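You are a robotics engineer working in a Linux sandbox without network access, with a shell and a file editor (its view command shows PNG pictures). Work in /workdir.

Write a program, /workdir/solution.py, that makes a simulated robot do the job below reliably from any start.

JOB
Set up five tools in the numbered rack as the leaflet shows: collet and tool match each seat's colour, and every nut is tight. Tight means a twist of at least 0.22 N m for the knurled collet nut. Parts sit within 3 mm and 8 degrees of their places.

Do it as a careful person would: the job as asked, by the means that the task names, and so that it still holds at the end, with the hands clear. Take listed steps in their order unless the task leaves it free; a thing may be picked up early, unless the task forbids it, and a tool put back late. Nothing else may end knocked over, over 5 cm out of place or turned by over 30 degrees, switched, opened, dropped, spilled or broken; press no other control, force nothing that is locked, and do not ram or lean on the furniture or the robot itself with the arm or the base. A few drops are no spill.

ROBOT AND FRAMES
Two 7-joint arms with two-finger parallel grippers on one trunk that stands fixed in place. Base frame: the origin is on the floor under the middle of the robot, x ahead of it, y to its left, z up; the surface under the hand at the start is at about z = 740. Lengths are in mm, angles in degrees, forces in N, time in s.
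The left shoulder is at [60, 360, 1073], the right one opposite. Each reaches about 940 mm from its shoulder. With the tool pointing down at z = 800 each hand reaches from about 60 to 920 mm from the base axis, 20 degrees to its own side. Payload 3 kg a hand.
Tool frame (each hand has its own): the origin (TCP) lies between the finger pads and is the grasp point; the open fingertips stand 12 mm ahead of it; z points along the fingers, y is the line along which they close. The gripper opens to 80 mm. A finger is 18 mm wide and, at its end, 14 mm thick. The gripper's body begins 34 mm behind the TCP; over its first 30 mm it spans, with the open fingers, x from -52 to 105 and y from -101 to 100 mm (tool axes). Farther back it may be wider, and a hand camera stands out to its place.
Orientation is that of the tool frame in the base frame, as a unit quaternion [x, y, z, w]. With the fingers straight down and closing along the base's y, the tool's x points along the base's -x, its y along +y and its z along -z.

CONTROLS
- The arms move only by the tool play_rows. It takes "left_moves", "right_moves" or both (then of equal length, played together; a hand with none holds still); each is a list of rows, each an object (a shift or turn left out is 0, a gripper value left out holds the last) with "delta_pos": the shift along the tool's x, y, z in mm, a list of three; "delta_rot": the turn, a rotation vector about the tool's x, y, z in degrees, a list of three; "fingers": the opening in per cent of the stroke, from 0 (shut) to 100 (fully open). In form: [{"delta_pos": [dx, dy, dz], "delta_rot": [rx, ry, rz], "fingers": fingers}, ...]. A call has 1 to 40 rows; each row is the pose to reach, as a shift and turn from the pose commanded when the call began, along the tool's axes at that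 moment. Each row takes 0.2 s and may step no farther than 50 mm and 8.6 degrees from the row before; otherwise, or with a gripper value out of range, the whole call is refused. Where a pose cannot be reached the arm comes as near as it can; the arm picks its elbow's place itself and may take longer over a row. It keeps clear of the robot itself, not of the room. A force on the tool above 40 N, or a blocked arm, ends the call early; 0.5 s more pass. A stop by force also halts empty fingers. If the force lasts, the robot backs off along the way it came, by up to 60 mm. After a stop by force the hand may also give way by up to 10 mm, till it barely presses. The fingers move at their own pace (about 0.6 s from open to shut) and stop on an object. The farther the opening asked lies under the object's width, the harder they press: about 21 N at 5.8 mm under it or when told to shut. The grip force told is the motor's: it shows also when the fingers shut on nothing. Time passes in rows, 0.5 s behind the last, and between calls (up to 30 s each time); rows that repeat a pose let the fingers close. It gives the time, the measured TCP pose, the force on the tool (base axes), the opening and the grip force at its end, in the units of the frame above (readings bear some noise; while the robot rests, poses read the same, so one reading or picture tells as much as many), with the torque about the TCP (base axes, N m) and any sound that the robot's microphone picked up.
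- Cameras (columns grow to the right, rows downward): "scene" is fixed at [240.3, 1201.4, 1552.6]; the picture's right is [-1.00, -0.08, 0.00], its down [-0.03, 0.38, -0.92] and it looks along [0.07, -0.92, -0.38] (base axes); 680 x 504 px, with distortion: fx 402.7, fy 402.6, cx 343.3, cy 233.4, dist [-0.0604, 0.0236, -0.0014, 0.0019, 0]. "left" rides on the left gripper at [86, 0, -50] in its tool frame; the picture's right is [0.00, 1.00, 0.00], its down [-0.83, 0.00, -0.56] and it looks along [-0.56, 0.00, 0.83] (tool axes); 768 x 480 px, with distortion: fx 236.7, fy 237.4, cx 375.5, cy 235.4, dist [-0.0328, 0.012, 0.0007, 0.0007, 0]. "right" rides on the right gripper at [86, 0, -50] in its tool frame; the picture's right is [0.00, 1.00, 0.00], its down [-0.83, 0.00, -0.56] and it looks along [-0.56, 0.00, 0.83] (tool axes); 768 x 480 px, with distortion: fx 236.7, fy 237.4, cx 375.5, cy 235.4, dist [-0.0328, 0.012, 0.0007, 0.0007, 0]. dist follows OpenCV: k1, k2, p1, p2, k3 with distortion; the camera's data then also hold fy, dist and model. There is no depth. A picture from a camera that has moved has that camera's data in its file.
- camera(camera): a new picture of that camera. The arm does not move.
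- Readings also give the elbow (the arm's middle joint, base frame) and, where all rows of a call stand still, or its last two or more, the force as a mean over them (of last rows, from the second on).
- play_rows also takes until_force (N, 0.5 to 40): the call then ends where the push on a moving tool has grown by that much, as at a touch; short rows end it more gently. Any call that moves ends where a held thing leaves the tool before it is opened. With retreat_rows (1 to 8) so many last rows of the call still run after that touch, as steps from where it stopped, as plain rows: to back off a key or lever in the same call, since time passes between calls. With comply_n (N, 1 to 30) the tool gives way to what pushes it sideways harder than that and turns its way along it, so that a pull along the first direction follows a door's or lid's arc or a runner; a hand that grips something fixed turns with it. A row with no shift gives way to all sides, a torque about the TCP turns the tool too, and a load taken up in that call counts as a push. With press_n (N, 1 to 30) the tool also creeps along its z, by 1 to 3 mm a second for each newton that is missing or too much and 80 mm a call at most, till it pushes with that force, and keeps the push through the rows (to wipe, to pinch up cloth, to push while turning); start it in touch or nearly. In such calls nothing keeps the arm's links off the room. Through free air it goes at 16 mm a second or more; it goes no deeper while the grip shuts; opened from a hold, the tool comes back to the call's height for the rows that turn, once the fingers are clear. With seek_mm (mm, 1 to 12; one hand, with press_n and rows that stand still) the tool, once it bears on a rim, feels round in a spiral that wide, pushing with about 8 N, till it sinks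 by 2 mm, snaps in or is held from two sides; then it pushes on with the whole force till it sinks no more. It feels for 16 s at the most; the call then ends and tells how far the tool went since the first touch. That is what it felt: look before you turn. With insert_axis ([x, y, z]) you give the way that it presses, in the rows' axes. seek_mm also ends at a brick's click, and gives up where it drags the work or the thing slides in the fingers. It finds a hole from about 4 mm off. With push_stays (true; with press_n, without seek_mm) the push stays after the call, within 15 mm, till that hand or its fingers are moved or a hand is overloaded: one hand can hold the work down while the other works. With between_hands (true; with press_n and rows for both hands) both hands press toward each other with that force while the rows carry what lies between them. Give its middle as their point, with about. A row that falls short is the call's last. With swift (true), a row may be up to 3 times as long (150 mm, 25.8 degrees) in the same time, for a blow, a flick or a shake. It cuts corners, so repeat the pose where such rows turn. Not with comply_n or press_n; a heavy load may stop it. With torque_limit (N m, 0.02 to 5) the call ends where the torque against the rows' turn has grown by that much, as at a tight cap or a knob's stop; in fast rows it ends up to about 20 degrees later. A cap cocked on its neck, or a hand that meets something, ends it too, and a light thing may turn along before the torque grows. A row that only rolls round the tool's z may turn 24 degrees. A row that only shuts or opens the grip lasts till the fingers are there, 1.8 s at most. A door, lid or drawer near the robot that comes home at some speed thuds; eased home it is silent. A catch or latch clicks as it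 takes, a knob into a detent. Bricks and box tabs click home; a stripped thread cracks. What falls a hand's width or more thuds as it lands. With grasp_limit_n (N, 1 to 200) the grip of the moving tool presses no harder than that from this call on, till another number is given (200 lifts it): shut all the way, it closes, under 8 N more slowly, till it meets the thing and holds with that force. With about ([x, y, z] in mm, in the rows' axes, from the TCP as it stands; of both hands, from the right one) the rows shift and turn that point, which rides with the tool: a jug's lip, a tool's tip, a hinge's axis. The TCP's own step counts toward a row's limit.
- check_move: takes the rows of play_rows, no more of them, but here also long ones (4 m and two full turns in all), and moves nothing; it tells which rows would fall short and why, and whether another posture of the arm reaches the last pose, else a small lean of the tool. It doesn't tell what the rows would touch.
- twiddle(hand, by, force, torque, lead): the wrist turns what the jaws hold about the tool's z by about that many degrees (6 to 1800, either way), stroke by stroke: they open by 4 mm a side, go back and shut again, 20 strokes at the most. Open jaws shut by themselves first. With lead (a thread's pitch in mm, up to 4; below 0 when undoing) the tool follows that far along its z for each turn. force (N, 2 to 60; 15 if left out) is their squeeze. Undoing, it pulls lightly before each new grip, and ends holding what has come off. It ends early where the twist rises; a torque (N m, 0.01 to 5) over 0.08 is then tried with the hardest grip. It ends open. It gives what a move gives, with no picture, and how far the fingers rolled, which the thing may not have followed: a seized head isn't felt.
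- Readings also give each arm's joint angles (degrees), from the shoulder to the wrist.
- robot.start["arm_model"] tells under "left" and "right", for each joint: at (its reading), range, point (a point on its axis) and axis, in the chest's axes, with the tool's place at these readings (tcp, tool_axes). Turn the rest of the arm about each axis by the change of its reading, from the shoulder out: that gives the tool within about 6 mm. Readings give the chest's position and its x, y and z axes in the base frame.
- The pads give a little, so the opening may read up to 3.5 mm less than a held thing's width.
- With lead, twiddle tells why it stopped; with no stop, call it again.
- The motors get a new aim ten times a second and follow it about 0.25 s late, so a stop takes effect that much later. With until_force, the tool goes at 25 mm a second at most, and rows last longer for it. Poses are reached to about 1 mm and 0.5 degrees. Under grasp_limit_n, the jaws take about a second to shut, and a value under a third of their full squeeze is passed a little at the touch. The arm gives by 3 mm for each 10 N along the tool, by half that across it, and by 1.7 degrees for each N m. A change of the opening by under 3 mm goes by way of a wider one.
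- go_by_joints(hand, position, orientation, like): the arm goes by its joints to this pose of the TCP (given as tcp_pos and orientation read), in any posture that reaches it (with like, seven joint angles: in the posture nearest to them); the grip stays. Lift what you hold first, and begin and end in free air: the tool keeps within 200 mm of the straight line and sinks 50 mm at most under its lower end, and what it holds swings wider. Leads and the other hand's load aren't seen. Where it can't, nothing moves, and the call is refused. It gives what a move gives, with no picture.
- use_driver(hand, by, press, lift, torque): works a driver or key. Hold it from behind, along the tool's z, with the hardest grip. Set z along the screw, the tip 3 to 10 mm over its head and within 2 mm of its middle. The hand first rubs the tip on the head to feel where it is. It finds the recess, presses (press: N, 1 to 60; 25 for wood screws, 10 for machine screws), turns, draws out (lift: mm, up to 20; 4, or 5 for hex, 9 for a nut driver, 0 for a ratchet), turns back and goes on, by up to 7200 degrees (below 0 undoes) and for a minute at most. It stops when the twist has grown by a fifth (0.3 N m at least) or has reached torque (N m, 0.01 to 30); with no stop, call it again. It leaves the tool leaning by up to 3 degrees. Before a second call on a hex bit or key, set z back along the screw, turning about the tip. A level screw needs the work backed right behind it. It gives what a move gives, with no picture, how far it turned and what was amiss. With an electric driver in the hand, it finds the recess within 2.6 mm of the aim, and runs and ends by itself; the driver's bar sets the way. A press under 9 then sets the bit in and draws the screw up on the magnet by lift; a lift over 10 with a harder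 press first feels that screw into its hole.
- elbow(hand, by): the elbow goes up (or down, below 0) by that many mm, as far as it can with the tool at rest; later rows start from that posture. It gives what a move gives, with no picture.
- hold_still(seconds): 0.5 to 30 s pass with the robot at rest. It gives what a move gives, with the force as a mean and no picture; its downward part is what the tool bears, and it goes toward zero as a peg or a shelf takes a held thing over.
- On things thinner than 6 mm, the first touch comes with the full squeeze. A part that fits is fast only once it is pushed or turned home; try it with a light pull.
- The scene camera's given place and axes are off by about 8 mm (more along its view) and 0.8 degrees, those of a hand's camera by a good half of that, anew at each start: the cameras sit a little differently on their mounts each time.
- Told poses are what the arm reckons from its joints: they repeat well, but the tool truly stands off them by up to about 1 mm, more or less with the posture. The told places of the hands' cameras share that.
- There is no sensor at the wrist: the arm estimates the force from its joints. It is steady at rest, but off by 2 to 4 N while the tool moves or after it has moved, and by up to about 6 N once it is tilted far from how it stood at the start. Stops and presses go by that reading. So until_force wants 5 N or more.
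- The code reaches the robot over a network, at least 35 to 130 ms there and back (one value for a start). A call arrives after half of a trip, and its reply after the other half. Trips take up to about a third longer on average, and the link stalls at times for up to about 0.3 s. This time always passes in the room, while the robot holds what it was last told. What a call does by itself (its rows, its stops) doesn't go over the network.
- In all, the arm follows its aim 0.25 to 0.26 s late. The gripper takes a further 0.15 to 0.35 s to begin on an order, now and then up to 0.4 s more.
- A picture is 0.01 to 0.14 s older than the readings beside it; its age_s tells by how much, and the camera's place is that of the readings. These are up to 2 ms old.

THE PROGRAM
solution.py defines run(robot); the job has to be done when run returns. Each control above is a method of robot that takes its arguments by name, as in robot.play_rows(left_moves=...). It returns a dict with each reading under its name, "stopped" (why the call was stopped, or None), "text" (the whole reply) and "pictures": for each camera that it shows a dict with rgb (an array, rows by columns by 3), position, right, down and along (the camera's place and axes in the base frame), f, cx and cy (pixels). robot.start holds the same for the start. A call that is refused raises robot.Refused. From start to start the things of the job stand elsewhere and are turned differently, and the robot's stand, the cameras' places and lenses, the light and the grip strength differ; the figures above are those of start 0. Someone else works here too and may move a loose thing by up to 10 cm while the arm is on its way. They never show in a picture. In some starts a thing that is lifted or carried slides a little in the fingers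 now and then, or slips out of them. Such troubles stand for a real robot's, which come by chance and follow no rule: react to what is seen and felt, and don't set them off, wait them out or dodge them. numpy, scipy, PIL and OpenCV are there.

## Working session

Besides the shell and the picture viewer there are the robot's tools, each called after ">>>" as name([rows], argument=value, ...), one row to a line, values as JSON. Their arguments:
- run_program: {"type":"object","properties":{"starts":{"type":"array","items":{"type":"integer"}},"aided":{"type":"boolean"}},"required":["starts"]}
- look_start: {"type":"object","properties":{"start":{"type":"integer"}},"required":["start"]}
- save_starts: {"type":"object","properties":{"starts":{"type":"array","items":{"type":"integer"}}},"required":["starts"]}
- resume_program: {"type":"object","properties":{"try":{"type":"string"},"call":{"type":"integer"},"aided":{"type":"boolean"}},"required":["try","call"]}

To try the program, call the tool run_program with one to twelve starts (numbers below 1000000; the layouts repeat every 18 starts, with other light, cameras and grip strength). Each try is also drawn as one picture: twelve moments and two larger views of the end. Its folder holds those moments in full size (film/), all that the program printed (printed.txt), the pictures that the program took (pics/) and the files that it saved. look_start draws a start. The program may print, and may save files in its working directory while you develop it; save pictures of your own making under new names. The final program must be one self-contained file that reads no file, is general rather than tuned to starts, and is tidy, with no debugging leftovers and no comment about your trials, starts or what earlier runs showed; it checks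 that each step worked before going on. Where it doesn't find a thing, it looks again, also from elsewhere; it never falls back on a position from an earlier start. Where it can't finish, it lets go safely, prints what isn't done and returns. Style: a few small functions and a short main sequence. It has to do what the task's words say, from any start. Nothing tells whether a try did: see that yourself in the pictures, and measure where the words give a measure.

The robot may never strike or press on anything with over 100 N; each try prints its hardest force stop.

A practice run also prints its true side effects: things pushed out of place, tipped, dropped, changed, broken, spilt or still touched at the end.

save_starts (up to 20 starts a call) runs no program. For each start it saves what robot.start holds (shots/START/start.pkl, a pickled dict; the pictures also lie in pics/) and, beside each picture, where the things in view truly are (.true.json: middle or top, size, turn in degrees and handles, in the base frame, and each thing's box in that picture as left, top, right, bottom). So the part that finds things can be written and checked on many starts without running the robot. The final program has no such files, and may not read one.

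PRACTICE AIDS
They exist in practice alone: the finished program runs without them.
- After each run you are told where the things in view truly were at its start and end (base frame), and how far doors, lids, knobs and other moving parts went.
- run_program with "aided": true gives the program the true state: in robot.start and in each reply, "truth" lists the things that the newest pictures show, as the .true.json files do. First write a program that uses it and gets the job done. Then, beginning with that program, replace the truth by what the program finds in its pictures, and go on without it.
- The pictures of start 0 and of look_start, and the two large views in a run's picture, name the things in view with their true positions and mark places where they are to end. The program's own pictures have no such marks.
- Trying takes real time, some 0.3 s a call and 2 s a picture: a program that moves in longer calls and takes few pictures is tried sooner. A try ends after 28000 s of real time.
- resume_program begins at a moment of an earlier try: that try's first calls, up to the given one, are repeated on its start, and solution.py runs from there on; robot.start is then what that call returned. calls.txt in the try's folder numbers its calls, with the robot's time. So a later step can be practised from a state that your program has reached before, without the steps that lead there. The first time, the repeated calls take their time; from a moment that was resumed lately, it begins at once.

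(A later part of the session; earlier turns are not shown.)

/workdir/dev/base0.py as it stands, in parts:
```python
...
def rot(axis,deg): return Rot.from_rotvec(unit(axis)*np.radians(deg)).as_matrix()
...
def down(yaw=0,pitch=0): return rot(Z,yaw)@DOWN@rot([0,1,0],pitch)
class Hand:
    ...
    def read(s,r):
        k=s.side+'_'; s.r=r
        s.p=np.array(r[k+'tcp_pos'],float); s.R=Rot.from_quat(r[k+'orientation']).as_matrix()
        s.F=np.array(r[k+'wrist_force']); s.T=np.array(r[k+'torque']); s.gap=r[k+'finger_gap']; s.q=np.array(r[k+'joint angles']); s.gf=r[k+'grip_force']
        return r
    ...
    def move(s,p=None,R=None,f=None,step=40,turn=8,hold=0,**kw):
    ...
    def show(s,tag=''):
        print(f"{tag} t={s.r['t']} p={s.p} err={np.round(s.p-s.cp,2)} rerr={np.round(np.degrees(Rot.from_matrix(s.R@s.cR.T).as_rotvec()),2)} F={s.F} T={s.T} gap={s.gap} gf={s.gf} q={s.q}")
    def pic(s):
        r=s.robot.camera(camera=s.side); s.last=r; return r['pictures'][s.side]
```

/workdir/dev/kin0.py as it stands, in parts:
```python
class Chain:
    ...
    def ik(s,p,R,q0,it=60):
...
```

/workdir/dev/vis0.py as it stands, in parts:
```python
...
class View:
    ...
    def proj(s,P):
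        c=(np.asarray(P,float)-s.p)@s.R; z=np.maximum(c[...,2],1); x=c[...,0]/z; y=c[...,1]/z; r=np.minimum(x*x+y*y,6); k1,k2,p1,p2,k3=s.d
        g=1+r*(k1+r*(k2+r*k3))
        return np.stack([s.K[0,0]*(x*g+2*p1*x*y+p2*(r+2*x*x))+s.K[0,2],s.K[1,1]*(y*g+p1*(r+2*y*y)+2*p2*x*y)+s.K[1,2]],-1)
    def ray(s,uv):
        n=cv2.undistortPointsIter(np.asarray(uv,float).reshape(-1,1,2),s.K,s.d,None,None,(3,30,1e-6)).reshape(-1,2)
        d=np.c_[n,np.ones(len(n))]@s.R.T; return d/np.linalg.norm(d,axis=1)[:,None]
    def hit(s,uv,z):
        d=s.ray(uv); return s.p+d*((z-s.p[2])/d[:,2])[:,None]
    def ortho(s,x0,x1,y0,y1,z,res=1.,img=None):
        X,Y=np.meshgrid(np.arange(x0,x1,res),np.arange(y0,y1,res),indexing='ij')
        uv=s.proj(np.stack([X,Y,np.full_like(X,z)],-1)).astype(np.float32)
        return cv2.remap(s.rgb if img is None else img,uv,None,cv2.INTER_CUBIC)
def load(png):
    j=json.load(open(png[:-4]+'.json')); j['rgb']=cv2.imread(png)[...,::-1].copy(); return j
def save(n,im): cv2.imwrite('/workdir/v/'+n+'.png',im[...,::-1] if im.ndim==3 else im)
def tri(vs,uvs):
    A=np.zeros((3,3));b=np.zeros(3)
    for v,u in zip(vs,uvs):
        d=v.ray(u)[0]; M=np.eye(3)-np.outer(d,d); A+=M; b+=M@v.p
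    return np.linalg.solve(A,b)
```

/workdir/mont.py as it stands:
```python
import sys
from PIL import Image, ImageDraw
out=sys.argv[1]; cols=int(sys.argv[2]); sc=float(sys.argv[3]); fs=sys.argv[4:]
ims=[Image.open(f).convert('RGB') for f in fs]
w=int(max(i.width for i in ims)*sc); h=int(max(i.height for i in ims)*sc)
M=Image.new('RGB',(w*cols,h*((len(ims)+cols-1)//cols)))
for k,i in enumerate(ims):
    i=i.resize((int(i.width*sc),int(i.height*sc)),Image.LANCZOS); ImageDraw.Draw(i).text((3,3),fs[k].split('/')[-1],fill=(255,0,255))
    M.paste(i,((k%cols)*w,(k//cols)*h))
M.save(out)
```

View /workdir/v/a.png

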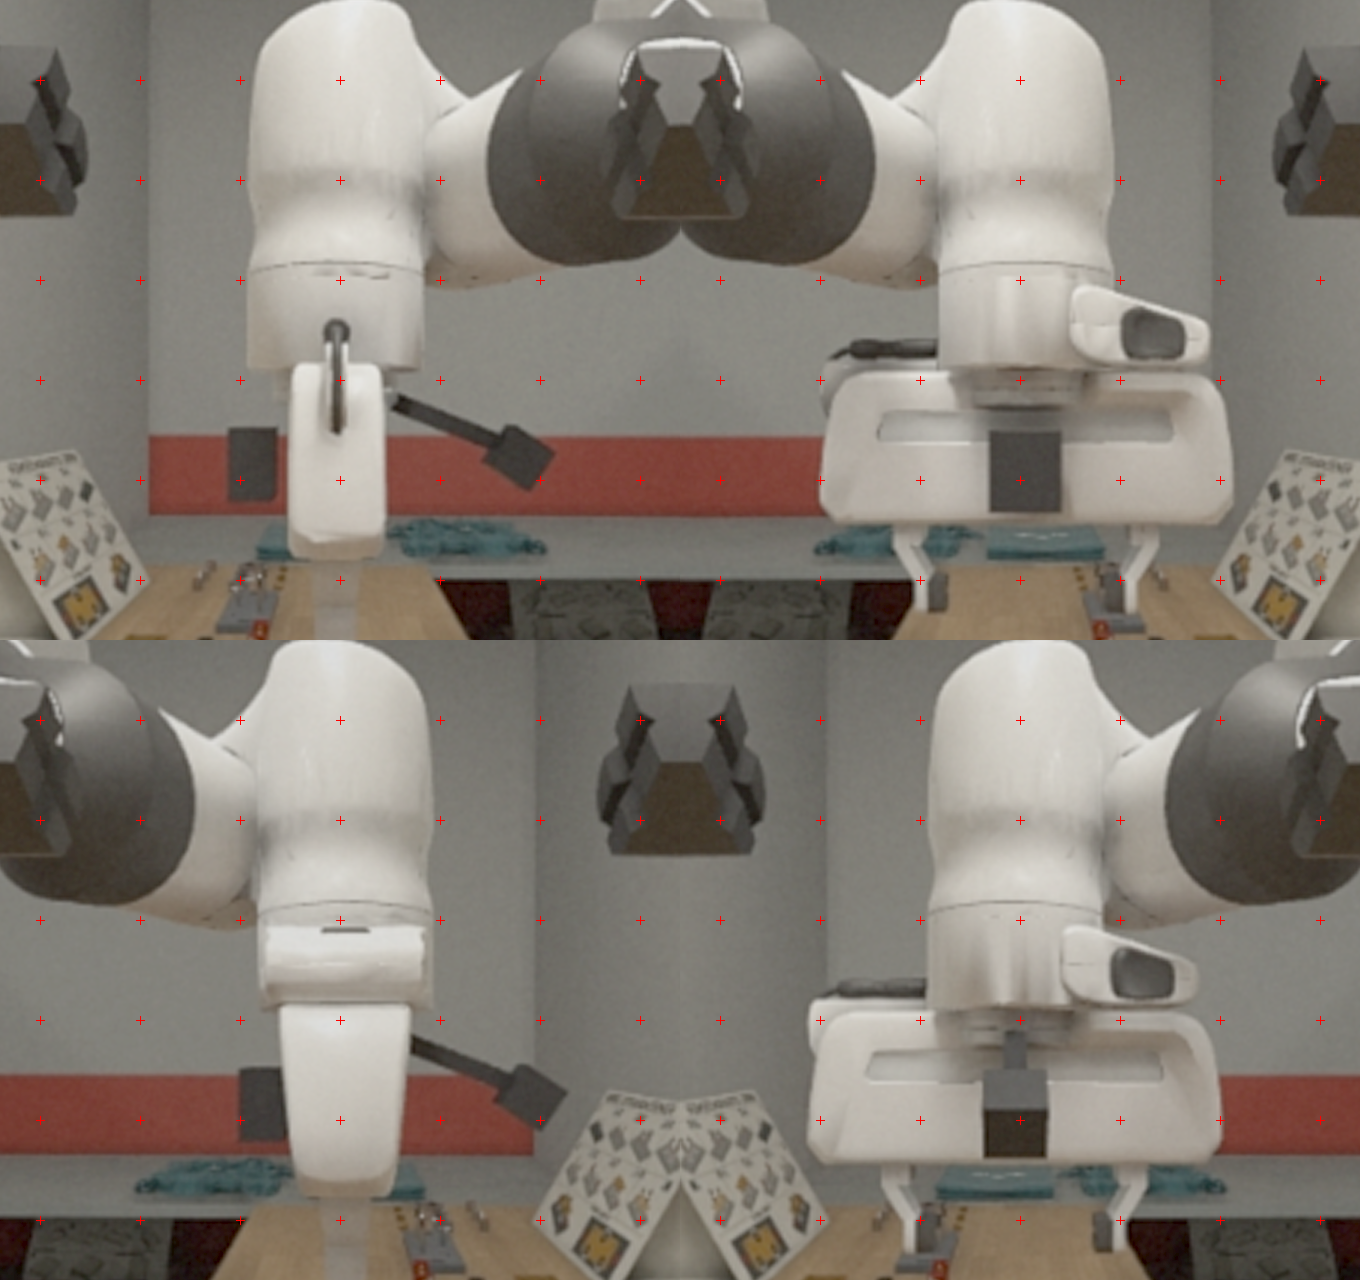

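```bash
cd /workdir; cat > dev/cal_test.py <<'E'
import sys,time; sys.path.insert(0,'/workdir/dev')
from vis0 import *
from scipy.optimize import least_squares
import itertools
D=pickle.load(open('/workdir/runs/003_start0/D.pkl','rb'))
def feats(v):
    c=v.p; res=(c[2]-780)/237*0.8; x0=c[0]-330*res;y0=c[1]-330*res
    m=np.zeros((480,768),np.uint8); m[6:290,6:-6]=255; m[:405,305:450]=255
    g=cv2.cvtColor(v.ortho(x0,x0+660*res,y0,y0+660*res,780,res),cv2.COLOR_RGB2GRAY); mm=v.ortho(x0,x0+660*res,y0,y0+660*res,780,res,m)
    k,d=cv2.SIFT_create(1500,contrastThreshold=0.015).detectAndCompute(g,(mm>250).astype(np.uint8))
    pt=np.array([a.pt for a in k])-0.25; P=np.c_[x0+pt[:,1]*res,y0+pt[:,0]*res,np.full(len(pt),780)]
    r=(P-v.p)@v.R; return r/np.linalg.norm(r,axis=1)[:,None],d,np.array([a.size for a in k])
for side in('left','right'):
    V=[View(d['pic']) for d in D if d['tag']=='cal' and d['side']==side]
    t=time.time(); F=[feats(v) for v in V]; print([len(f[0]) for f in F],time.time()-t)
    M=[]
    for i,j in itertools.combinations(range(len(V)),2):
        for a,b in cv2.BFMatcher().knnMatch(F[i][1],F[j][1],2):
            if a.distance<.75*b.distance: M.append((i,j,*F[i][0][a.queryIdx],*F[j][0][a.trainIdx],F[i][2][a.queryIdx]))
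    M=np.array(M); R0=np.array([v.R0 for v in V]); p0=np.array([v.p0 for v in V])
    def res(f,M):
        I,J=M[:,0].astype(int),M[:,1].astype(int)
        R=R0@Rot.from_rotvec(np.radians(f[3:6])).as_matrix(); p=p0+R0@f[:3]
        a=np.einsum('nij,nj->ni',R[I],M[:,2:5]); b=np.einsum('nij,nj->ni',R[J],M[:,5:8]); B=p[J]-p[I]
        n=np.cross(a,b); return 237*(n*B).sum(1)/np.sqrt((np.cross(a,B)**2).sum(1)+(np.cross(b,B)**2).sum(1))
    for name,sel in(('all',range(10)),('a',[0,1,2,3,4,5]),('b',[0,1,3,6,7,8]),('c',[1,2,4,5,7,9])):
        m=M[np.isin(M[:,0],sel)&np.isin(M[:,1],sel)]
        f=np.zeros(6)
        for th,sc in((15,2),(3,.5),(1.5,.3)):
            m=m[np.abs(res(f,m))<th]; f=least_squares(res,f,args=(m,),loss='cauchy',f_scale=sc).x
        print(side,name,len(m),f,np.median(np.abs(res(f,m))))
        if name=='all': np.save(f'/workdir/dev/fix0_{side}.npy',f)
E
python3 dev/cal_test.py
```

```text
[359, 439, 446, 431, 544, 135, 397, 504, 739, 403] 0.9436676502227783
left all 1205 [ 1.67  0.44 -3.24 -0.48 -0.02  0.14] 0.24481770882269188
left a 421 [ 0.45  0.33  1.54 -0.24  0.35 -0.16] 0.17660081776899875
left b 438 [ 1.98  1.01 -4.74 -0.57 -0.1   0.15] 0.22646905754075844
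left c 352 [ 0.81  0.17 -2.45 -0.45  0.16  0.25] 0.20347060521007287
[690, 596, 662, 505, 508, 284, 740, 493, 860, 619] 0.8166899681091309
right all 1388 [-0.77  3.13 -5.24 -0.08  0.33  0.06] 0.29922833014674827
right a 666 [ -2.54   5.88 -24.27  -0.56   0.9   -0.69] 0.2839088382186603
right b 410 [-0.63  4.17 -5.69  0.07  0.21  0.08] 0.23990913395305047
right c 359 [ 0.81  2.96 -9.15 -0.47 -0.01 -0.1 ] 0.3761324752686496
```

```bash
cd /workdir; cat > dev/ba.py <<'E'
import sys,time; sys.path.insert(0,'/workdir/dev')
from vis0 import *
import itertools, scipy.sparse as sp
from scipy.sparse.linalg import spsolve
from scipy.sparse.csgraph import connected_components
def feats(v):
    c=v.p; res=(c[2]-780)/237*0.8; x0=c[0]-330*res;y0=c[1]-330*res
    m=np.zeros((480,768),np.uint8); m[6:290,6:-6]=255; m[:405,305:450]=255
    g=cv2.cvtColor(v.ortho(x0,x0+659.5*res,y0,y0+659.5*res,780,res),cv2.COLOR_RGB2GRAY); mm=v.ortho(x0,x0+659.5*res,y0,y0+659.5*res,780,res,m)
    k,d=cv2.SIFT_create(2500,3,0.008,10,1.6,enable_precise_upscale=True).detectAndCompute(g,cv2.erode((mm>250).astype(np.uint8),np.ones((9,9))))
    pt=np.array([a.pt for a in k]); P=np.c_[x0+pt[:,1]*res,y0+pt[:,0]*res,np.full(len(pt),780)]
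    r=(P-v.p)@v.R; return r/np.linalg.norm(r,axis=1)[:,None],d,np.array([a.size for a in k])
def tracks(V):
    F=[feats(v) for v in V]; off=np.cumsum([0]+[len(f[0]) for f in F]); E=[]
    for i,j in itertools.combinations(range(len(V)),2):
        m=np.array([(a.queryIdx,a.trainIdx) for a,b in cv2.BFMatcher().knnMatch(F[i][1],F[j][1],2) if a.distance<.75*b.distance]).reshape(-1,2).astype(int)
        a=F[i][0][m[:,0]]@V[i].R.T; b=F[j][0][m[:,1]]@V[j].R.T; B=V[j].p-V[i].p
        e=237*(np.cross(a,b)@B)/np.sqrt((np.cross(a,B)**2).sum(1)+(np.cross(b,B)**2).sum(1))
        E.append(m[np.abs(e)<8]+[off[i],off[j]])
    E=np.vstack(E); n,lab=connected_components(sp.coo_matrix((np.ones(len(E)),E.T),shape=(off[-1],)*2),directed=False)
    vi=np.repeat(np.arange(len(V)),np.diff(off)); ray=np.vstack([f[0] for f in F]); sz=np.hstack([f[2] for f in F])
    k=np.bincount(lab)[lab]>=3
    return vi[k],np.unique(lab[k],return_inverse=True)[1],ray[k],sz[k]
def ba(V,vi,pi,ray,sz,sp_=(0.4,0.04),intr=False):
    nv=len(V); npt=pi.max()+1; R0=np.array([v.R0 for v in V]); p0=np.array([v.p0 for v in V])
    d=np.einsum('nij,nj->ni',R0[vi],ray); M=np.eye(3)-d[:,:,None]*d[:,None]; A=np.zeros((npt,3,3))+1e-6*np.eye(3); b=np.zeros((npt,3)); np.add.at(A,pi,M); np.add.at(b,pi,np.einsum('nij,nj->ni',M,p0[vi]))
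    X=np.linalg.solve(A,b[...,None])[...,0]; f=np.zeros(7); c=np.zeros((nv,6))
    def res(f,c,X):
        R=Rot.from_rotvec(np.radians(c[:,3:])).as_matrix()@R0@Rot.from_rotvec(np.radians(f[3:6])).as_matrix(); p=p0+R0@f[:3]+c[:,:3]
        q=np.einsum('nji,nj->ni',R[vi],X[pi]-p[vi]); q[:,:2]*=1+f[6]/100; q/=np.linalg.norm(q,axis=1)[:,None]; return 237*(q-ray)
    n=len(vi); rows=np.arange(3*n)
    for it in range(25):
        r=res(f,c,X); e=np.linalg.norm(r,axis=1); s0=0.15+0.02*sz; w=1/s0/np.sqrt(1+(e/np.maximum(2*s0,8*.6**it))**2)*((X[pi,2]>700)&(X[pi,2]<1000))*(e<max(2,50*.7**it))
        I=[];J=[];W=[]
        for k in range(7): I+=[rows];J+=[np.full(3*n,k)];W+=[((res(f+1e-3*np.eye(7)[k],c,X)-r)*1e3*w[:,None]).ravel()]
        for k in range(6): I+=[rows];J+=[np.repeat(7+6*vi+k,3)];W+=[((res(f,c+1e-3*np.eye(6)[k],X)-r)*1e3*w[:,None]).ravel()]
        for k in range(3): I+=[rows];J+=[np.repeat(7+6*nv+3*pi+k,3)];W+=[((res(f,c,X+1e-3*np.eye(3)[k])-r)*1e3*w[:,None]).ravel()]
        A=sp.csr_matrix((np.hstack(W),(np.hstack(I),np.hstack(J))),shape=(3*n,7+6*nv+3*npt))
        pr=np.r_[[1/36]*3,[4]*3,1 if intr else 1e8,np.tile([sp_[0]**-2]*3+[sp_[1]**-2]*3,nv),np.full(3*npt,1e-4)]; x=np.r_[f,c.ravel(),np.zeros(3*npt)]
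        H=(A.T@A+sp.diags(pr)).tocsc(); dx=spsolve(H,-A.T@(r*w[:,None]).ravel()-pr*x)
        f=f+dx[:7]; c=c+dx[7:7+6*nv].reshape(-1,6); X=X+dx[7+6*nv:].reshape(-1,3)
    sd=np.sqrt([spsolve(H,np.eye(1,H.shape[0],k)[0])[k] for k in range(7)])
    return f,c,X,e,sd
if __name__=='__main__':
    D=pickle.load(open('/workdir/runs/003_start0/D.pkl','rb'))
    for side in('left','right'):
        V=[View(d['pic']) for d in D if d['tag']=='cal' and d['side']==side]
        T=tracks(V)
        for intr in (True,False):
            f,c,X,e,sd=ba(V,*T,intr=intr)
            z=X[:,2]; print(side,len(X),f,sd,np.median(e),'table z',np.median(z[(z>733)&(z<747)]))
        print(c); np.save(f'/workdir/dev/fix0_{side}.npy',f[:6])
E
python3 dev/ba.py
```

```text
left 256 [ 1.71  1.1  -3.14 -0.3  -0.06  0.19  0.27] [0.23 0.4  0.75 0.03 0.05 0.08 0.15] 0.3081893658705068 table z 740.8464805791582
left 256 [ 1.7   1.18 -2.79 -0.29 -0.06  0.18  0.  ] [0.23 0.4  0.72 0.03 0.05 0.08 0.  ] 0.30501478315488983 table z 740.7777019608479
[[-0.01  0.01 -0.36  0.01  0.01  0.02]
 [-0.12  0.05 -0.02 -0.03 -0.01  0.02]
 [ 0.12 -0.02 -0.09  0.03 -0.   -0.01]
 [-0.12  0.11 -0.1  -0.01  0.01  0.05]
 [-0.16  0.47 -0.08  0.01  0.02 -0.01]
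 [-0.1   0.15  0.07  0.01 -0.   -0.  ]
 [ 0.15 -0.29  0.12  0.01 -0.02 -0.03]
 [-0.02 -0.07  0.33  0.02  0.03 -0.04]
 [ 0.35 -0.43  0.17 -0.03 -0.07 -0.03]
 [-0.1   0.03 -0.05 -0.04  0.02  0.03]]
right 245 [-0.47  2.61 -4.21 -0.05  0.29  0.   -0.05] [0.24 0.54 0.91 0.05 0.06 0.09 0.17] 0.2960973183813234 table z 738.4463844573489
right 245 [-0.46  2.59 -4.26 -0.05  0.28  0.   -0.  ] [0.24 0.54 0.89 0.05 0.06 0.09 0.  ] 0.2965873754130743 table z 738.5647595145466
[[-0.19 -0.05 -0.14  0.01  0.01  0.01]
 [-0.43 -0.11 -0.13 -0.    0.01 -0.01]
 [ 0.59 -0.53 -0.05 -0.01 -0.02 -0.03]
 [ 0.17  0.56  0.29  0.02 -0.01 -0.  ]
 [ 0.27  0.32 -0.05  0.01  0.01  0.05]
 [-0.14 -0.18 -0.45 -0.02  0.02 -0.04]
 [-0.1  -0.17 -0.2   0.03 -0.01  0.03]
 [ 0.24  0.07  0.03  0.01 -0.01 -0.  ]
 [-0.28  0.12  0.37 -0.   -0.   -0.02]
 [-0.13 -0.02  0.33 -0.02  0.02  0.02]]
```

```bash
cd /workdir; cat >> dev/vis0.py <<'E'
def plane(v,o,a,b,ra,rb,res=.2,tick=10,gamma=.7):
    "picture of the plane o+u*a+w*b; u to the right, w down"
    W,U=np.meshgrid(np.arange(*rb,res),np.arange(*ra,res),indexing='ij')
    P=np.array(o,float)+U[...,None]*np.array(a,float)+W[...,None]*np.array(b,float)
    im=cv2.remap(v.rgb,v.proj(P).astype(np.float32),None,cv2.INTER_CUBIC); im=(255*(im/255)**gamma).astype(np.uint8)
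    if tick:
      for u in np.arange(np.ceil(ra[0]/tick)*tick,ra[1],tick):
        for w in np.arange(np.ceil(rb[0]/tick)*tick,rb[1],tick):
            cv2.drawMarker(im,(int(round((u-ra[0])/res)),int(round((w-rb[0])/res))),(0,255,0) if u==0 and w==0 else (255,0,0),0,7)
    return im
E
python3 - <<'E'
import sys; sys.path.insert(0,'/workdir/dev')
from vis0 import *
fl=np.load('/workdir/dev/fix0_left.npy'); fr=np.load('/workdir/dev/fix0_right.npy')
L=lambda n: View(load(f'/workdir/runs/002_start0/pics/{n:03d}_left.png'),fl)
R=lambda n: View(load(f'/workdir/runs/002_start0/pics/{n:03d}_right.png'),fr)
print('red',tri([L(2),L(4),L(6)],[(433.5,181),(1233.5-768,154),(452,678.5-480)]))
print('yellow',tri([L(2),L(4),L(6)],[(371,181),(1137-768,154),(305.5,679.5-480)]))
print('blue hole',tri([L(2),L(4),L(6)],[(520,203),(1367-768,189),(632,723-480)]))
a=np.array([np.cos(np.radians(168)),np.sin(np.radians(168)),0]);o=np.array([474,225,761.6])
ims=[]
for v in (L(16),L(9),L(11)):
    b=np.cross(a,v.p-o); b/=np.linalg.norm(b); print(np.linalg.norm(v.p-o),(v.p-o)@a); ims.append(plane(v,o,a,b,(-70,70),(-30,30),.14))
save('a',np.vstack(ims))
E
```

```text
red [597.04 320.75 812.65]
yellow [597.08 246.54 812.45]
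blue hole [623.1  425.84 811.98]
131.14670777932156 -18.475539962554045
162.5424312886546 -35.91796135242224
228.3750752207984 16.663296061943853
```

View /workdir/v/a.png

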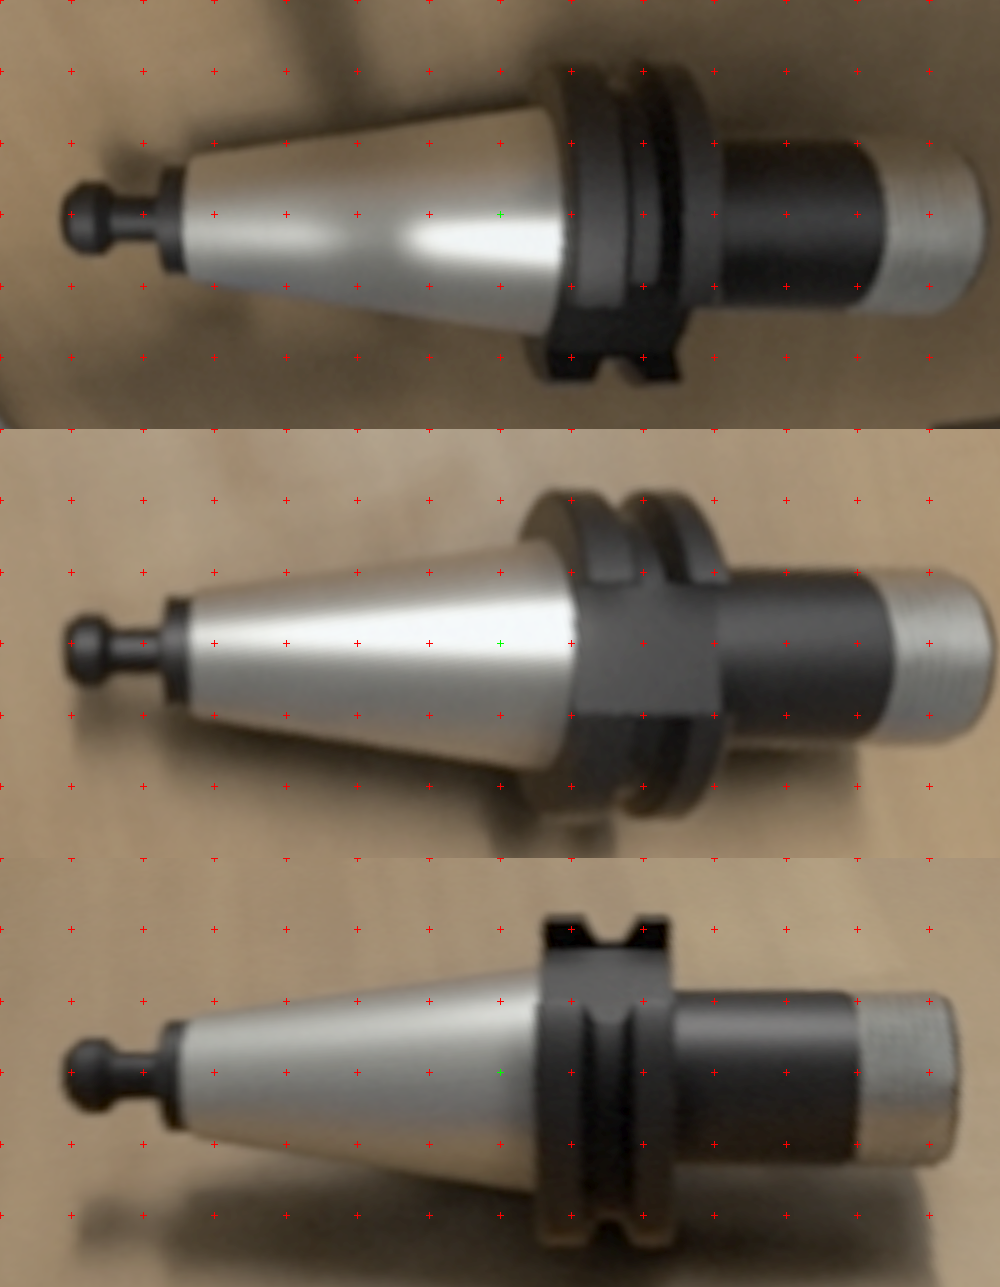

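```bash
cd /workdir; python3 - <<'E'
import sys; sys.path.insert(0,'/workdir/dev')
from vis0 import *
fl=np.load('/workdir/dev/fix0_left.npy'); fr=np.load('/workdir/dev/fix0_right.npy')
L=lambda n: View(load(f'/workdir/runs/002_start0/pics/{n:03d}_left.png'),fl)
R=lambda n: View(load(f'/workdir/runs/002_start0/pics/{n:03d}_right.png'),fr)
D=pickle.load(open('/workdir/runs/003_start0/D.pkl','rb'))
v=View(D[9]['pic'],fl)
a=plane(v,[630,300,812],[0,-1,0],[-1,0,0],(-70,130),(-60,55),.14)
b=plane(L(4),[630,300,812],[0,-1,0],[-1,0,0],(-240,360),(-180,60),.42,tick=50)
w=min(a.shape[1],b.shape[1]); save('a',np.vstack([a[:,:w],b[:,:w]])); print(v.p,L(4).p)
c=plane(R(45),[705,-151,780],[-1,0,0],[0,0,-1],(-110,110),(-45,30),.16)
d=[plane(R(27),[622,-337,764],[0,-1,0],[-1,0,0],(-25,25),(-25,50),.16),plane(R(34),[533,77,772],[0,-1,0],[-1,0,0],(-25,25),(-25,50),.16),plane(R(43),[886,-175,772],[-1,0,0],[0,1,0],(-20,50),(-25,50),.16),plane(L(4),[714,202,772],[0,-1,0],[-1,0,0],(-25,25),(-25,50),.16)]
d=np.hstack(d); w=min(c.shape[1],d.shape[1]); save('b',np.vstack([c[:,:w],d[:,:w]]))
E
```

```text
[564.25 252.91 948.72] [657.97 251.19 993.8 ]
```

View /workdir/v/a.png

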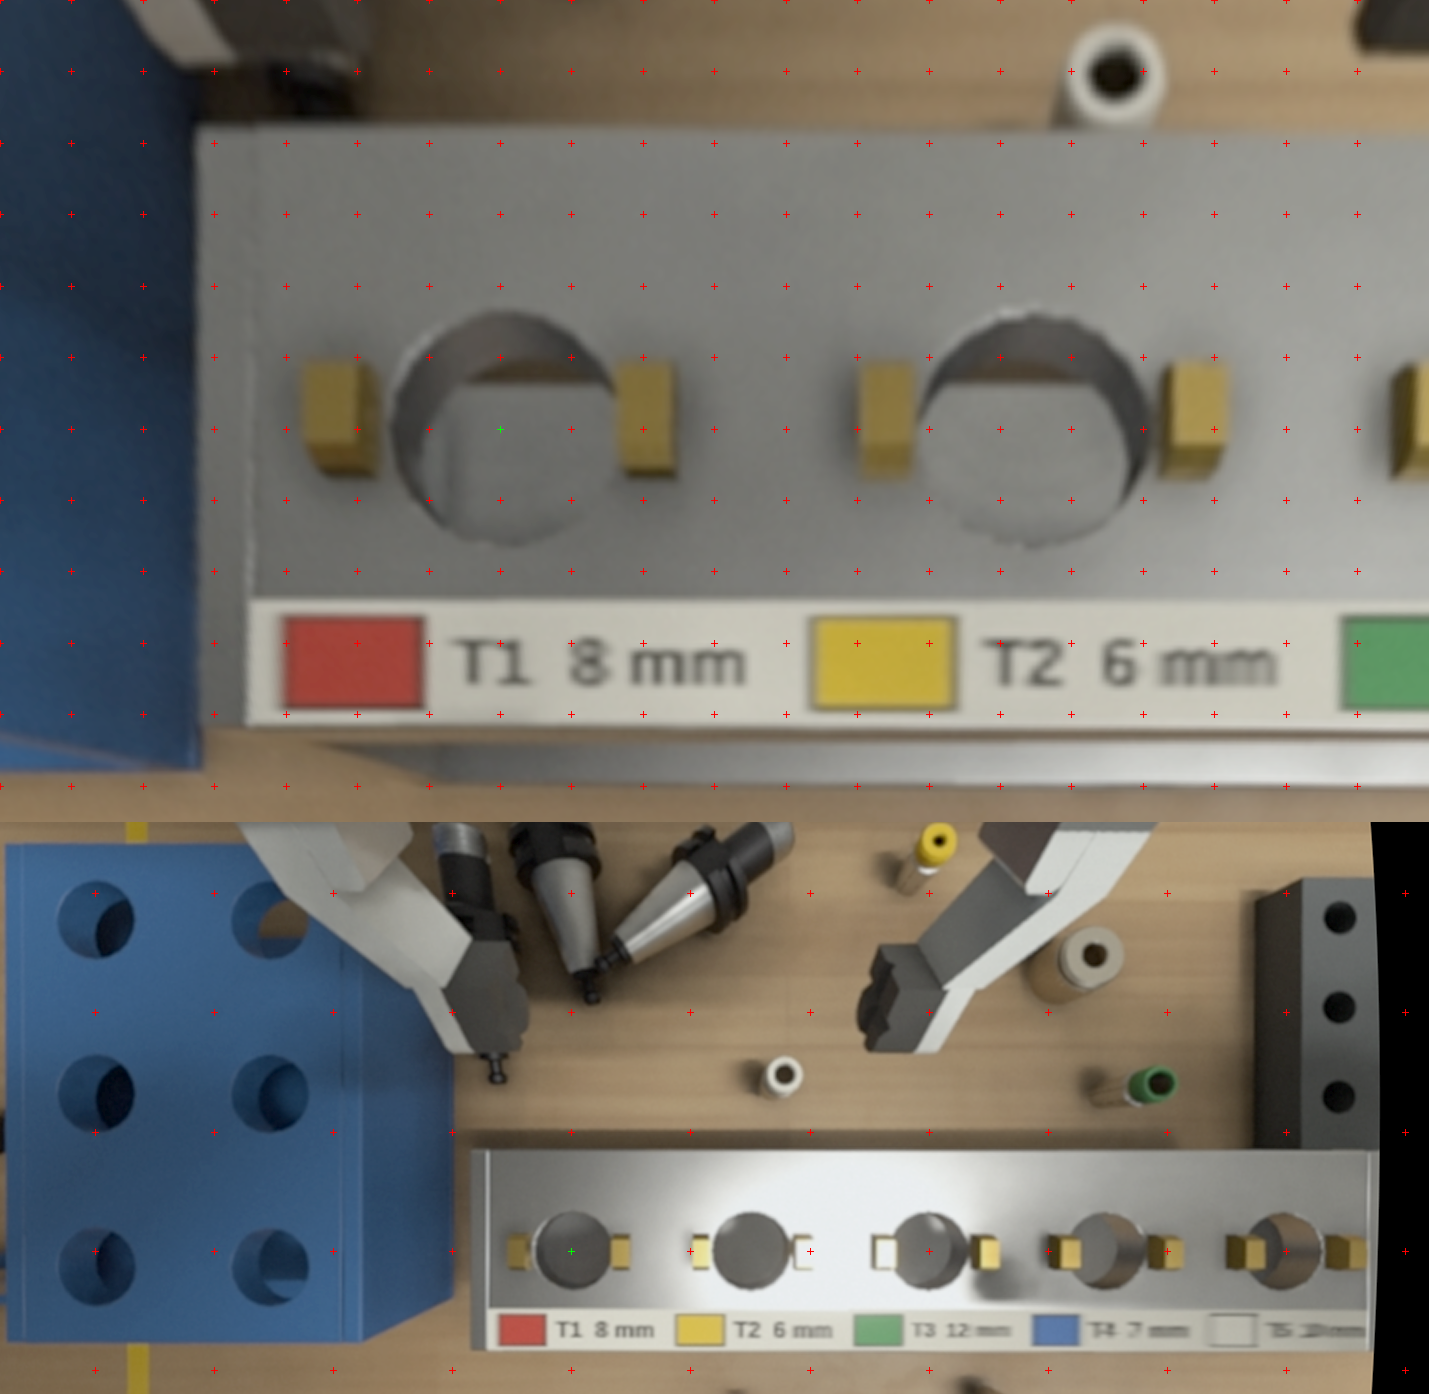

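View /workdir/v/b.png

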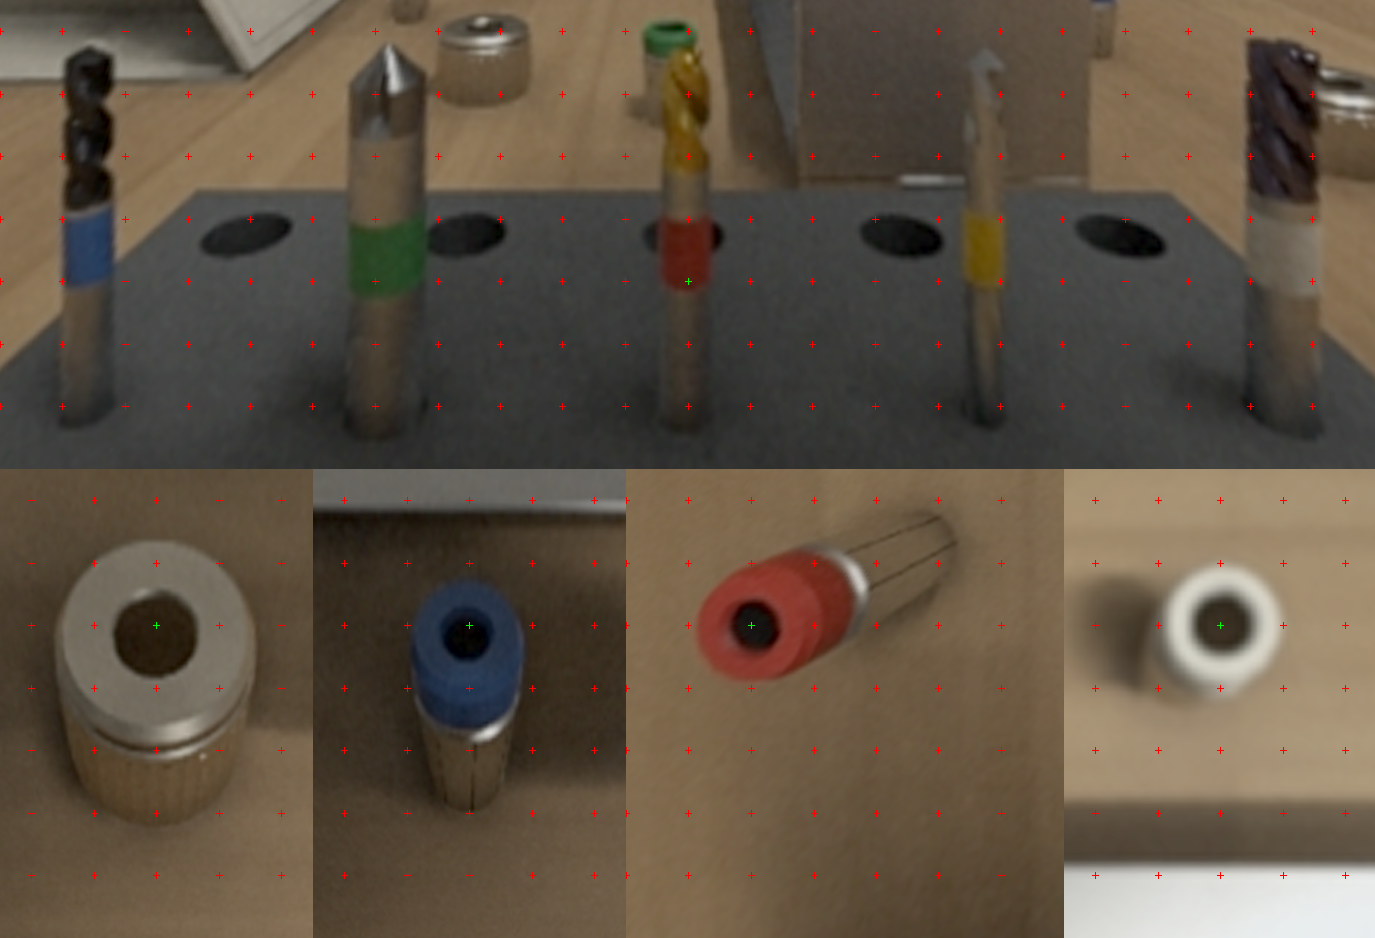

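```bash
cd /workdir
python3 - <<'E'
import sys; sys.path.insert(0,'/workdir/dev')
from vis0 import *
fr=np.load('/workdir/dev/fix0_right.npy')
v=View(load(f'/workdir/runs/002_start0/pics/024_right.png'),fr)
print(v.hit([(502,124),(370,145.5),(278,207.5),(318,219),(537.5,318)],764))
E
cat >> dev/kin0.py <<'E'
np.set_printoptions(suppress=True,linewidth=200)
def go(h,p,o,q0=None):
    q,e=h.k.ik(np.array(p,float),o,h.q if q0 is None else np.array(q0,float))
    if e[0]>.01: print('IK FAIL',q,e)
    h.read(h.robot.go_by_joints(hand=h.side,position=list(map(float,p)),orientation=Rot.from_matrix(o).as_quat().tolist(),like=q[0].tolist()))
    h.cp=np.array(p,float); h.cR=o
def hands(robot):
    L=Hand(robot,'left'); R=Hand(robot,'right')
    st=robot.start if 'arm_model' in robot.start else pickle.load(open('/workdir/shots/0/start.pkl','rb'))
    for h in(L,R): h.k=Chain(st['arm_model'][h.side],st)
    return L,R
STD=('t','text','pictures','truth','chest position','chest axes')
def extra(r): return {k:v for k,v in r.items() if k not in STD and not k.startswith(('left_','right_')) and 'joints allow' not in k and v is not None}
def sh(h,tag): print(f"{tag} t={h.r['t']} p={h.p} e={np.round(h.p-h.cp,1)} F={h.F} T={h.T} gap={h.gap} gf={h.gf} q7={h.q[6]}",extra(h.r))
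E
cat > dev/e3.py <<'E'
def run(robot):
    L,R=hands(robot)
    go(R,[520,-230,960],rot(Z,-25)@rot([1,0,0],25)@down(90,0))
    a=np.array([np.cos(np.radians(168)),np.sin(np.radians(168)),0]);o=np.array([474,225,761.6])
    G=down(168,45); p=o+a*40
    go(L,p+Z*120,G,[10,10,0,130,0,30,-180]); L.show()
    L.move(p+Z*30,f=50); L.move(p,step=15); sh(L,'down')
    L.move(f=0); sh(L,'shut'); L.pic()
    L.move(p+Z*30,step=10,hold=3); sh(L,'lift'); L.pic()
    L.move(p+Z*230); sh(L,'lift')
    S=np.array([630,3,812.]); P=down(0,-45)
    go(L,S+Z*170,P,[30,20,0,110,0,10,20]); L.show(); L.pic(); R.pic()
    L.move(S+Z*115,hold=3); sh(L,'above'); L.pic(); R.pic()
    L.move(S+Z*55,step=15); sh(L,'in')
    L.move(S+Z*30,step=2,until_force=6); sh(L,'touch'); R.pic()
    L.move(f=60); sh(L,'open'); L.move(L.cp+Z*70); R.pic()
    L.move(S+Z*90,down(0)); L.pic()
    L.move(S+Z*52,step=10); L.move(f=0); sh(L,'regrip')
    L.move(R=down(-170),turn=5,press_n=6,torque_limit=0.15); sh(L,'twist'); R.pic()
    L.move(hold=6,press_n=10); sh(L,'press'); R.pic()
    L.move(f=60); L.move(S+Z*90); L.pic(); L.move(S+Z*90+[80,0,0],down(0,20)); L.pic()
    print([t for t in L.last['truth'] if 'holder' in t['name'] and t['centre'][2]>790])
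E
cat dev/base0.py dev/kin0.py dev/e3.py > solution.py
```

```text
[[ 503.09  -21.04  764.  ]
 [ 535.3  -207.23  764.  ]
 [ 622.03 -335.74  764.  ]
 [ 638.02 -279.44  764.  ]
 [ 776.65   30.9   764.  ]]
```

>>> run_program(starts=[0], aided=true)

```text
start 0: the program crashed; ended at 15 s after 10 calls; force stops 0; side effects: tl holder1 is still touched; picture: runs/004_start0/film.png
truly, at the start (base frame, mm): tool holder middle [452.0, 386.0, 760.0], turned 91.0 degrees; red collet middle [886.0, -175.0, 756.0], turned -80.0 degrees; red banded ball mill middle [705.0, -151.0, 781.0], turned -90.0 degrees; tool holder middle [474.0, 225.0, 762.0], turned 168.0 degrees; yellow collet middle [833.0, 123.0, 756.0], turned 91.0 degrees; yellow banded spot drill middle [657.0, -151.0, 781.0], turned -90.0 degrees; tool holder middle [773.0, 361.0, 761.0], turned 79.0 degrees; green collet middle [709.0, 10.0, 756.0], turned -137.0 degrees; green banded chamfer mill middle [753.0, -151.0, 781.0], turned -90.0 degrees; tool holder middle [817.0, 317.0, 760.0], turned 13.0 degrees; blue collet middle [533.0, 77.0, 756.0], turned -172.0 degrees; blue banded twist drill middle [801.0, -151.0, 781.0], turned -90.0 degrees; tool holder middle [809.0, 250.0, 762.0], turned -53.0 degrees; white collet middle [714.0, 202.0, 756.0], turned -123.0 degrees; white banded end mill middle [609.0, -151.0, 781.0], turned -90.0 degrees; knurled collet nut middle [622.0, -337.0, 752.0], turned 80.0 degrees
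truly, at the end (base frame, mm): tool holder middle [452.0, 386.0, 760.0], turned 91.0 degrees; red collet middle [886.0, -175.0, 756.0], turned -80.0 degrees; red banded ball mill middle [705.0, -151.0, 781.0], turned -90.0 degrees; tool holder middle [459.0, 228.0, 958.0], turned 153.0 degrees; yellow collet middle [833.0, 123.0, 756.0], turned 91.0 degrees; yellow banded spot drill middle [657.0, -151.0, 781.0], turned -90.0 degrees; tool holder middle [773.0, 361.0, 761.0], turned 79.0 degrees; green collet middle [709.0, 10.0, 756.0], turned -137.0 degrees; green banded chamfer mill middle [753.0, -151.0, 781.0], turned -90.0 degrees; tool holder middle [817.0, 317.0, 760.0], turned 13.0 degrees; blue collet middle [533.0, 77.0, 756.0], turned -172.0 degrees; blue banded twist drill middle [801.0, -151.0, 781.0], turned -90.0 degrees; tool holder middle [809.0, 250.0, 762.0], turned -53.0 degrees; white collet middle [714.0, 202.0, 756.0], turned -123.0 degrees; white banded end mill middle [609.0, -151.0, 781.0], turned -90.0 degrees; knurled collet nut middle [622.0, -337.0, 752.0], turned 80.0 degrees
IK FAIL [[  29.22786858   12.16821681   -3.5336085   171.           11.48246753  -30.         -176.91430127]] [0.35877307]
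 t=7.4 p=[434.9 233.1 881.9] err=[ 0.03 -0.22  0.3 ] rerr=[-0.04  0.07 -0.19] F=[-1.  -0.2  1.8] T=[-0.04  0.29  0.  ] gap=79.9 gf=0.0 q=[ -90.1   48.4   87.6  164.4 -142.5   41.2  -75.8]
down t=9.4 p=[435.1 233.3 768.7] e=[ 0.2 -0.   7.1] F=[ 0.3 -1.8  0.7] T=[0.03 0.2  0.07] gap=50.0 gf=0.1 q7=-57.1 {'left hand out of reach, approached as far as the arm can': 'row 2 (row 2: joint 5 at its end (1 is at the shoulder); short by 7.0 mm and 0.0 degrees)'}
shut t=11.3 p=[435.2 233.1 768.5] e=[ 0.3 -0.2  6.9] F=[1.3 0.1 1.5] T=[-0.09  0.39  0.03] gap=24.8 gf=20.9 q7=-57.0 {}
lift t=13.1 p=[435.4 232.8 798.4] e=[ 0.5 -0.5  6.8] F=[-0.6 -1.4 -4.4] T=[0.03 0.39 0.07] gap=24.8 gf=22.1 q7=-57.8 {}
lift t=14.7 p=[435.  232.8 998.8] e=[ 0.1 -0.5  7.2] F=[ 0.3 -1.6 -3.9] T=[0.04 0.31 0.06] gap=24.5 gf=21.3 q7=-89.7 {}
Traceback (most recent call last):
  File "solution.py", line 88, in run
    go(L,S+Z*170,P,[30,20,0,110,0,10,20]); L.show(); L.pic(); R.pic()
    ~~^^^^^^^^^^^^^^^^^^^^^^^^^^^^^^^^^^^
  File "solution.py", line 67, in go
    h.read(h.robot.go_by_joints(hand=h.side,position=list(map(float,p)),orientation=Rot.from_matrix(o).as_quat().tolist(),like=q[0].tolist()))
           ~~~~~~~~~~~~~~~~~~~~^^^^^^^^^^^^^^^^^^^^^^^^^^^^^^^^^^^^^^^^^^^^^^^^^^^^^^^^^^^^^^^^^^^^^^^^^^^^^^^^^^^^^^^^^^^^^^^^^^^^^^^^^^^^^^
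Refused: it found no way there; nothing moved
```

```bash
cd /workdir; python3 - <<'E'
s=open('dev/e3.py').read()
s=s.replace("a=np.array([np.cos(np.radians(168)),np.sin(np.radians(168)),0]);o=np.array([474,225,761.6])","a=rot(Z,91)@rot([0,1,0],76)@Z;o=np.array([452,386,759.6])")
s=s.replace("G=down(168,45)","G=down(-89,-31)").replace("[10,10,0,130,0,30,-180]","[10,10,0,130,0,30,-90]")
open('dev/e3.py','w').write(s)
import numpy as np,sys
exec(open('dev/base0.py').read())
a=rot(Z,91)@rot([0,1,0],76)@Z
for G in (down(-89,-31),down(91,31),down(-89,31),down(91,-31)): print((G.T@-a).round(2),G[:,2].round(2))
for P in (down(0,45),down(0,-45)): print((P.T@-Z).round(2),P[:,2].round(2))
E
```

```text
[-0.71  0.    0.71] [ 0.01 -0.51 -0.86]
[ 0.71 -0.    0.71] [ 0.01 -0.51 -0.86]
[-0.96  0.   -0.29] [-0.01  0.51 -0.86]
[ 0.96 -0.   -0.29] [-0.01  0.51 -0.86]
[-0.71  0.    0.71] [-0.71  0.   -0.71]
[0.71 0.   0.71] [ 0.71  0.   -0.71]
```

```bash
cd /workdir; sed -i 's/G=down(-89,-31)/G=down(91,31)/; s/\[10,10,0,130,0,30,-90\]/[10,10,0,130,0,30,90]/' dev/e3.py; cat dev/base0.py dev/kin0.py dev/e3.py > solution.py
```

```text
(no output)
```

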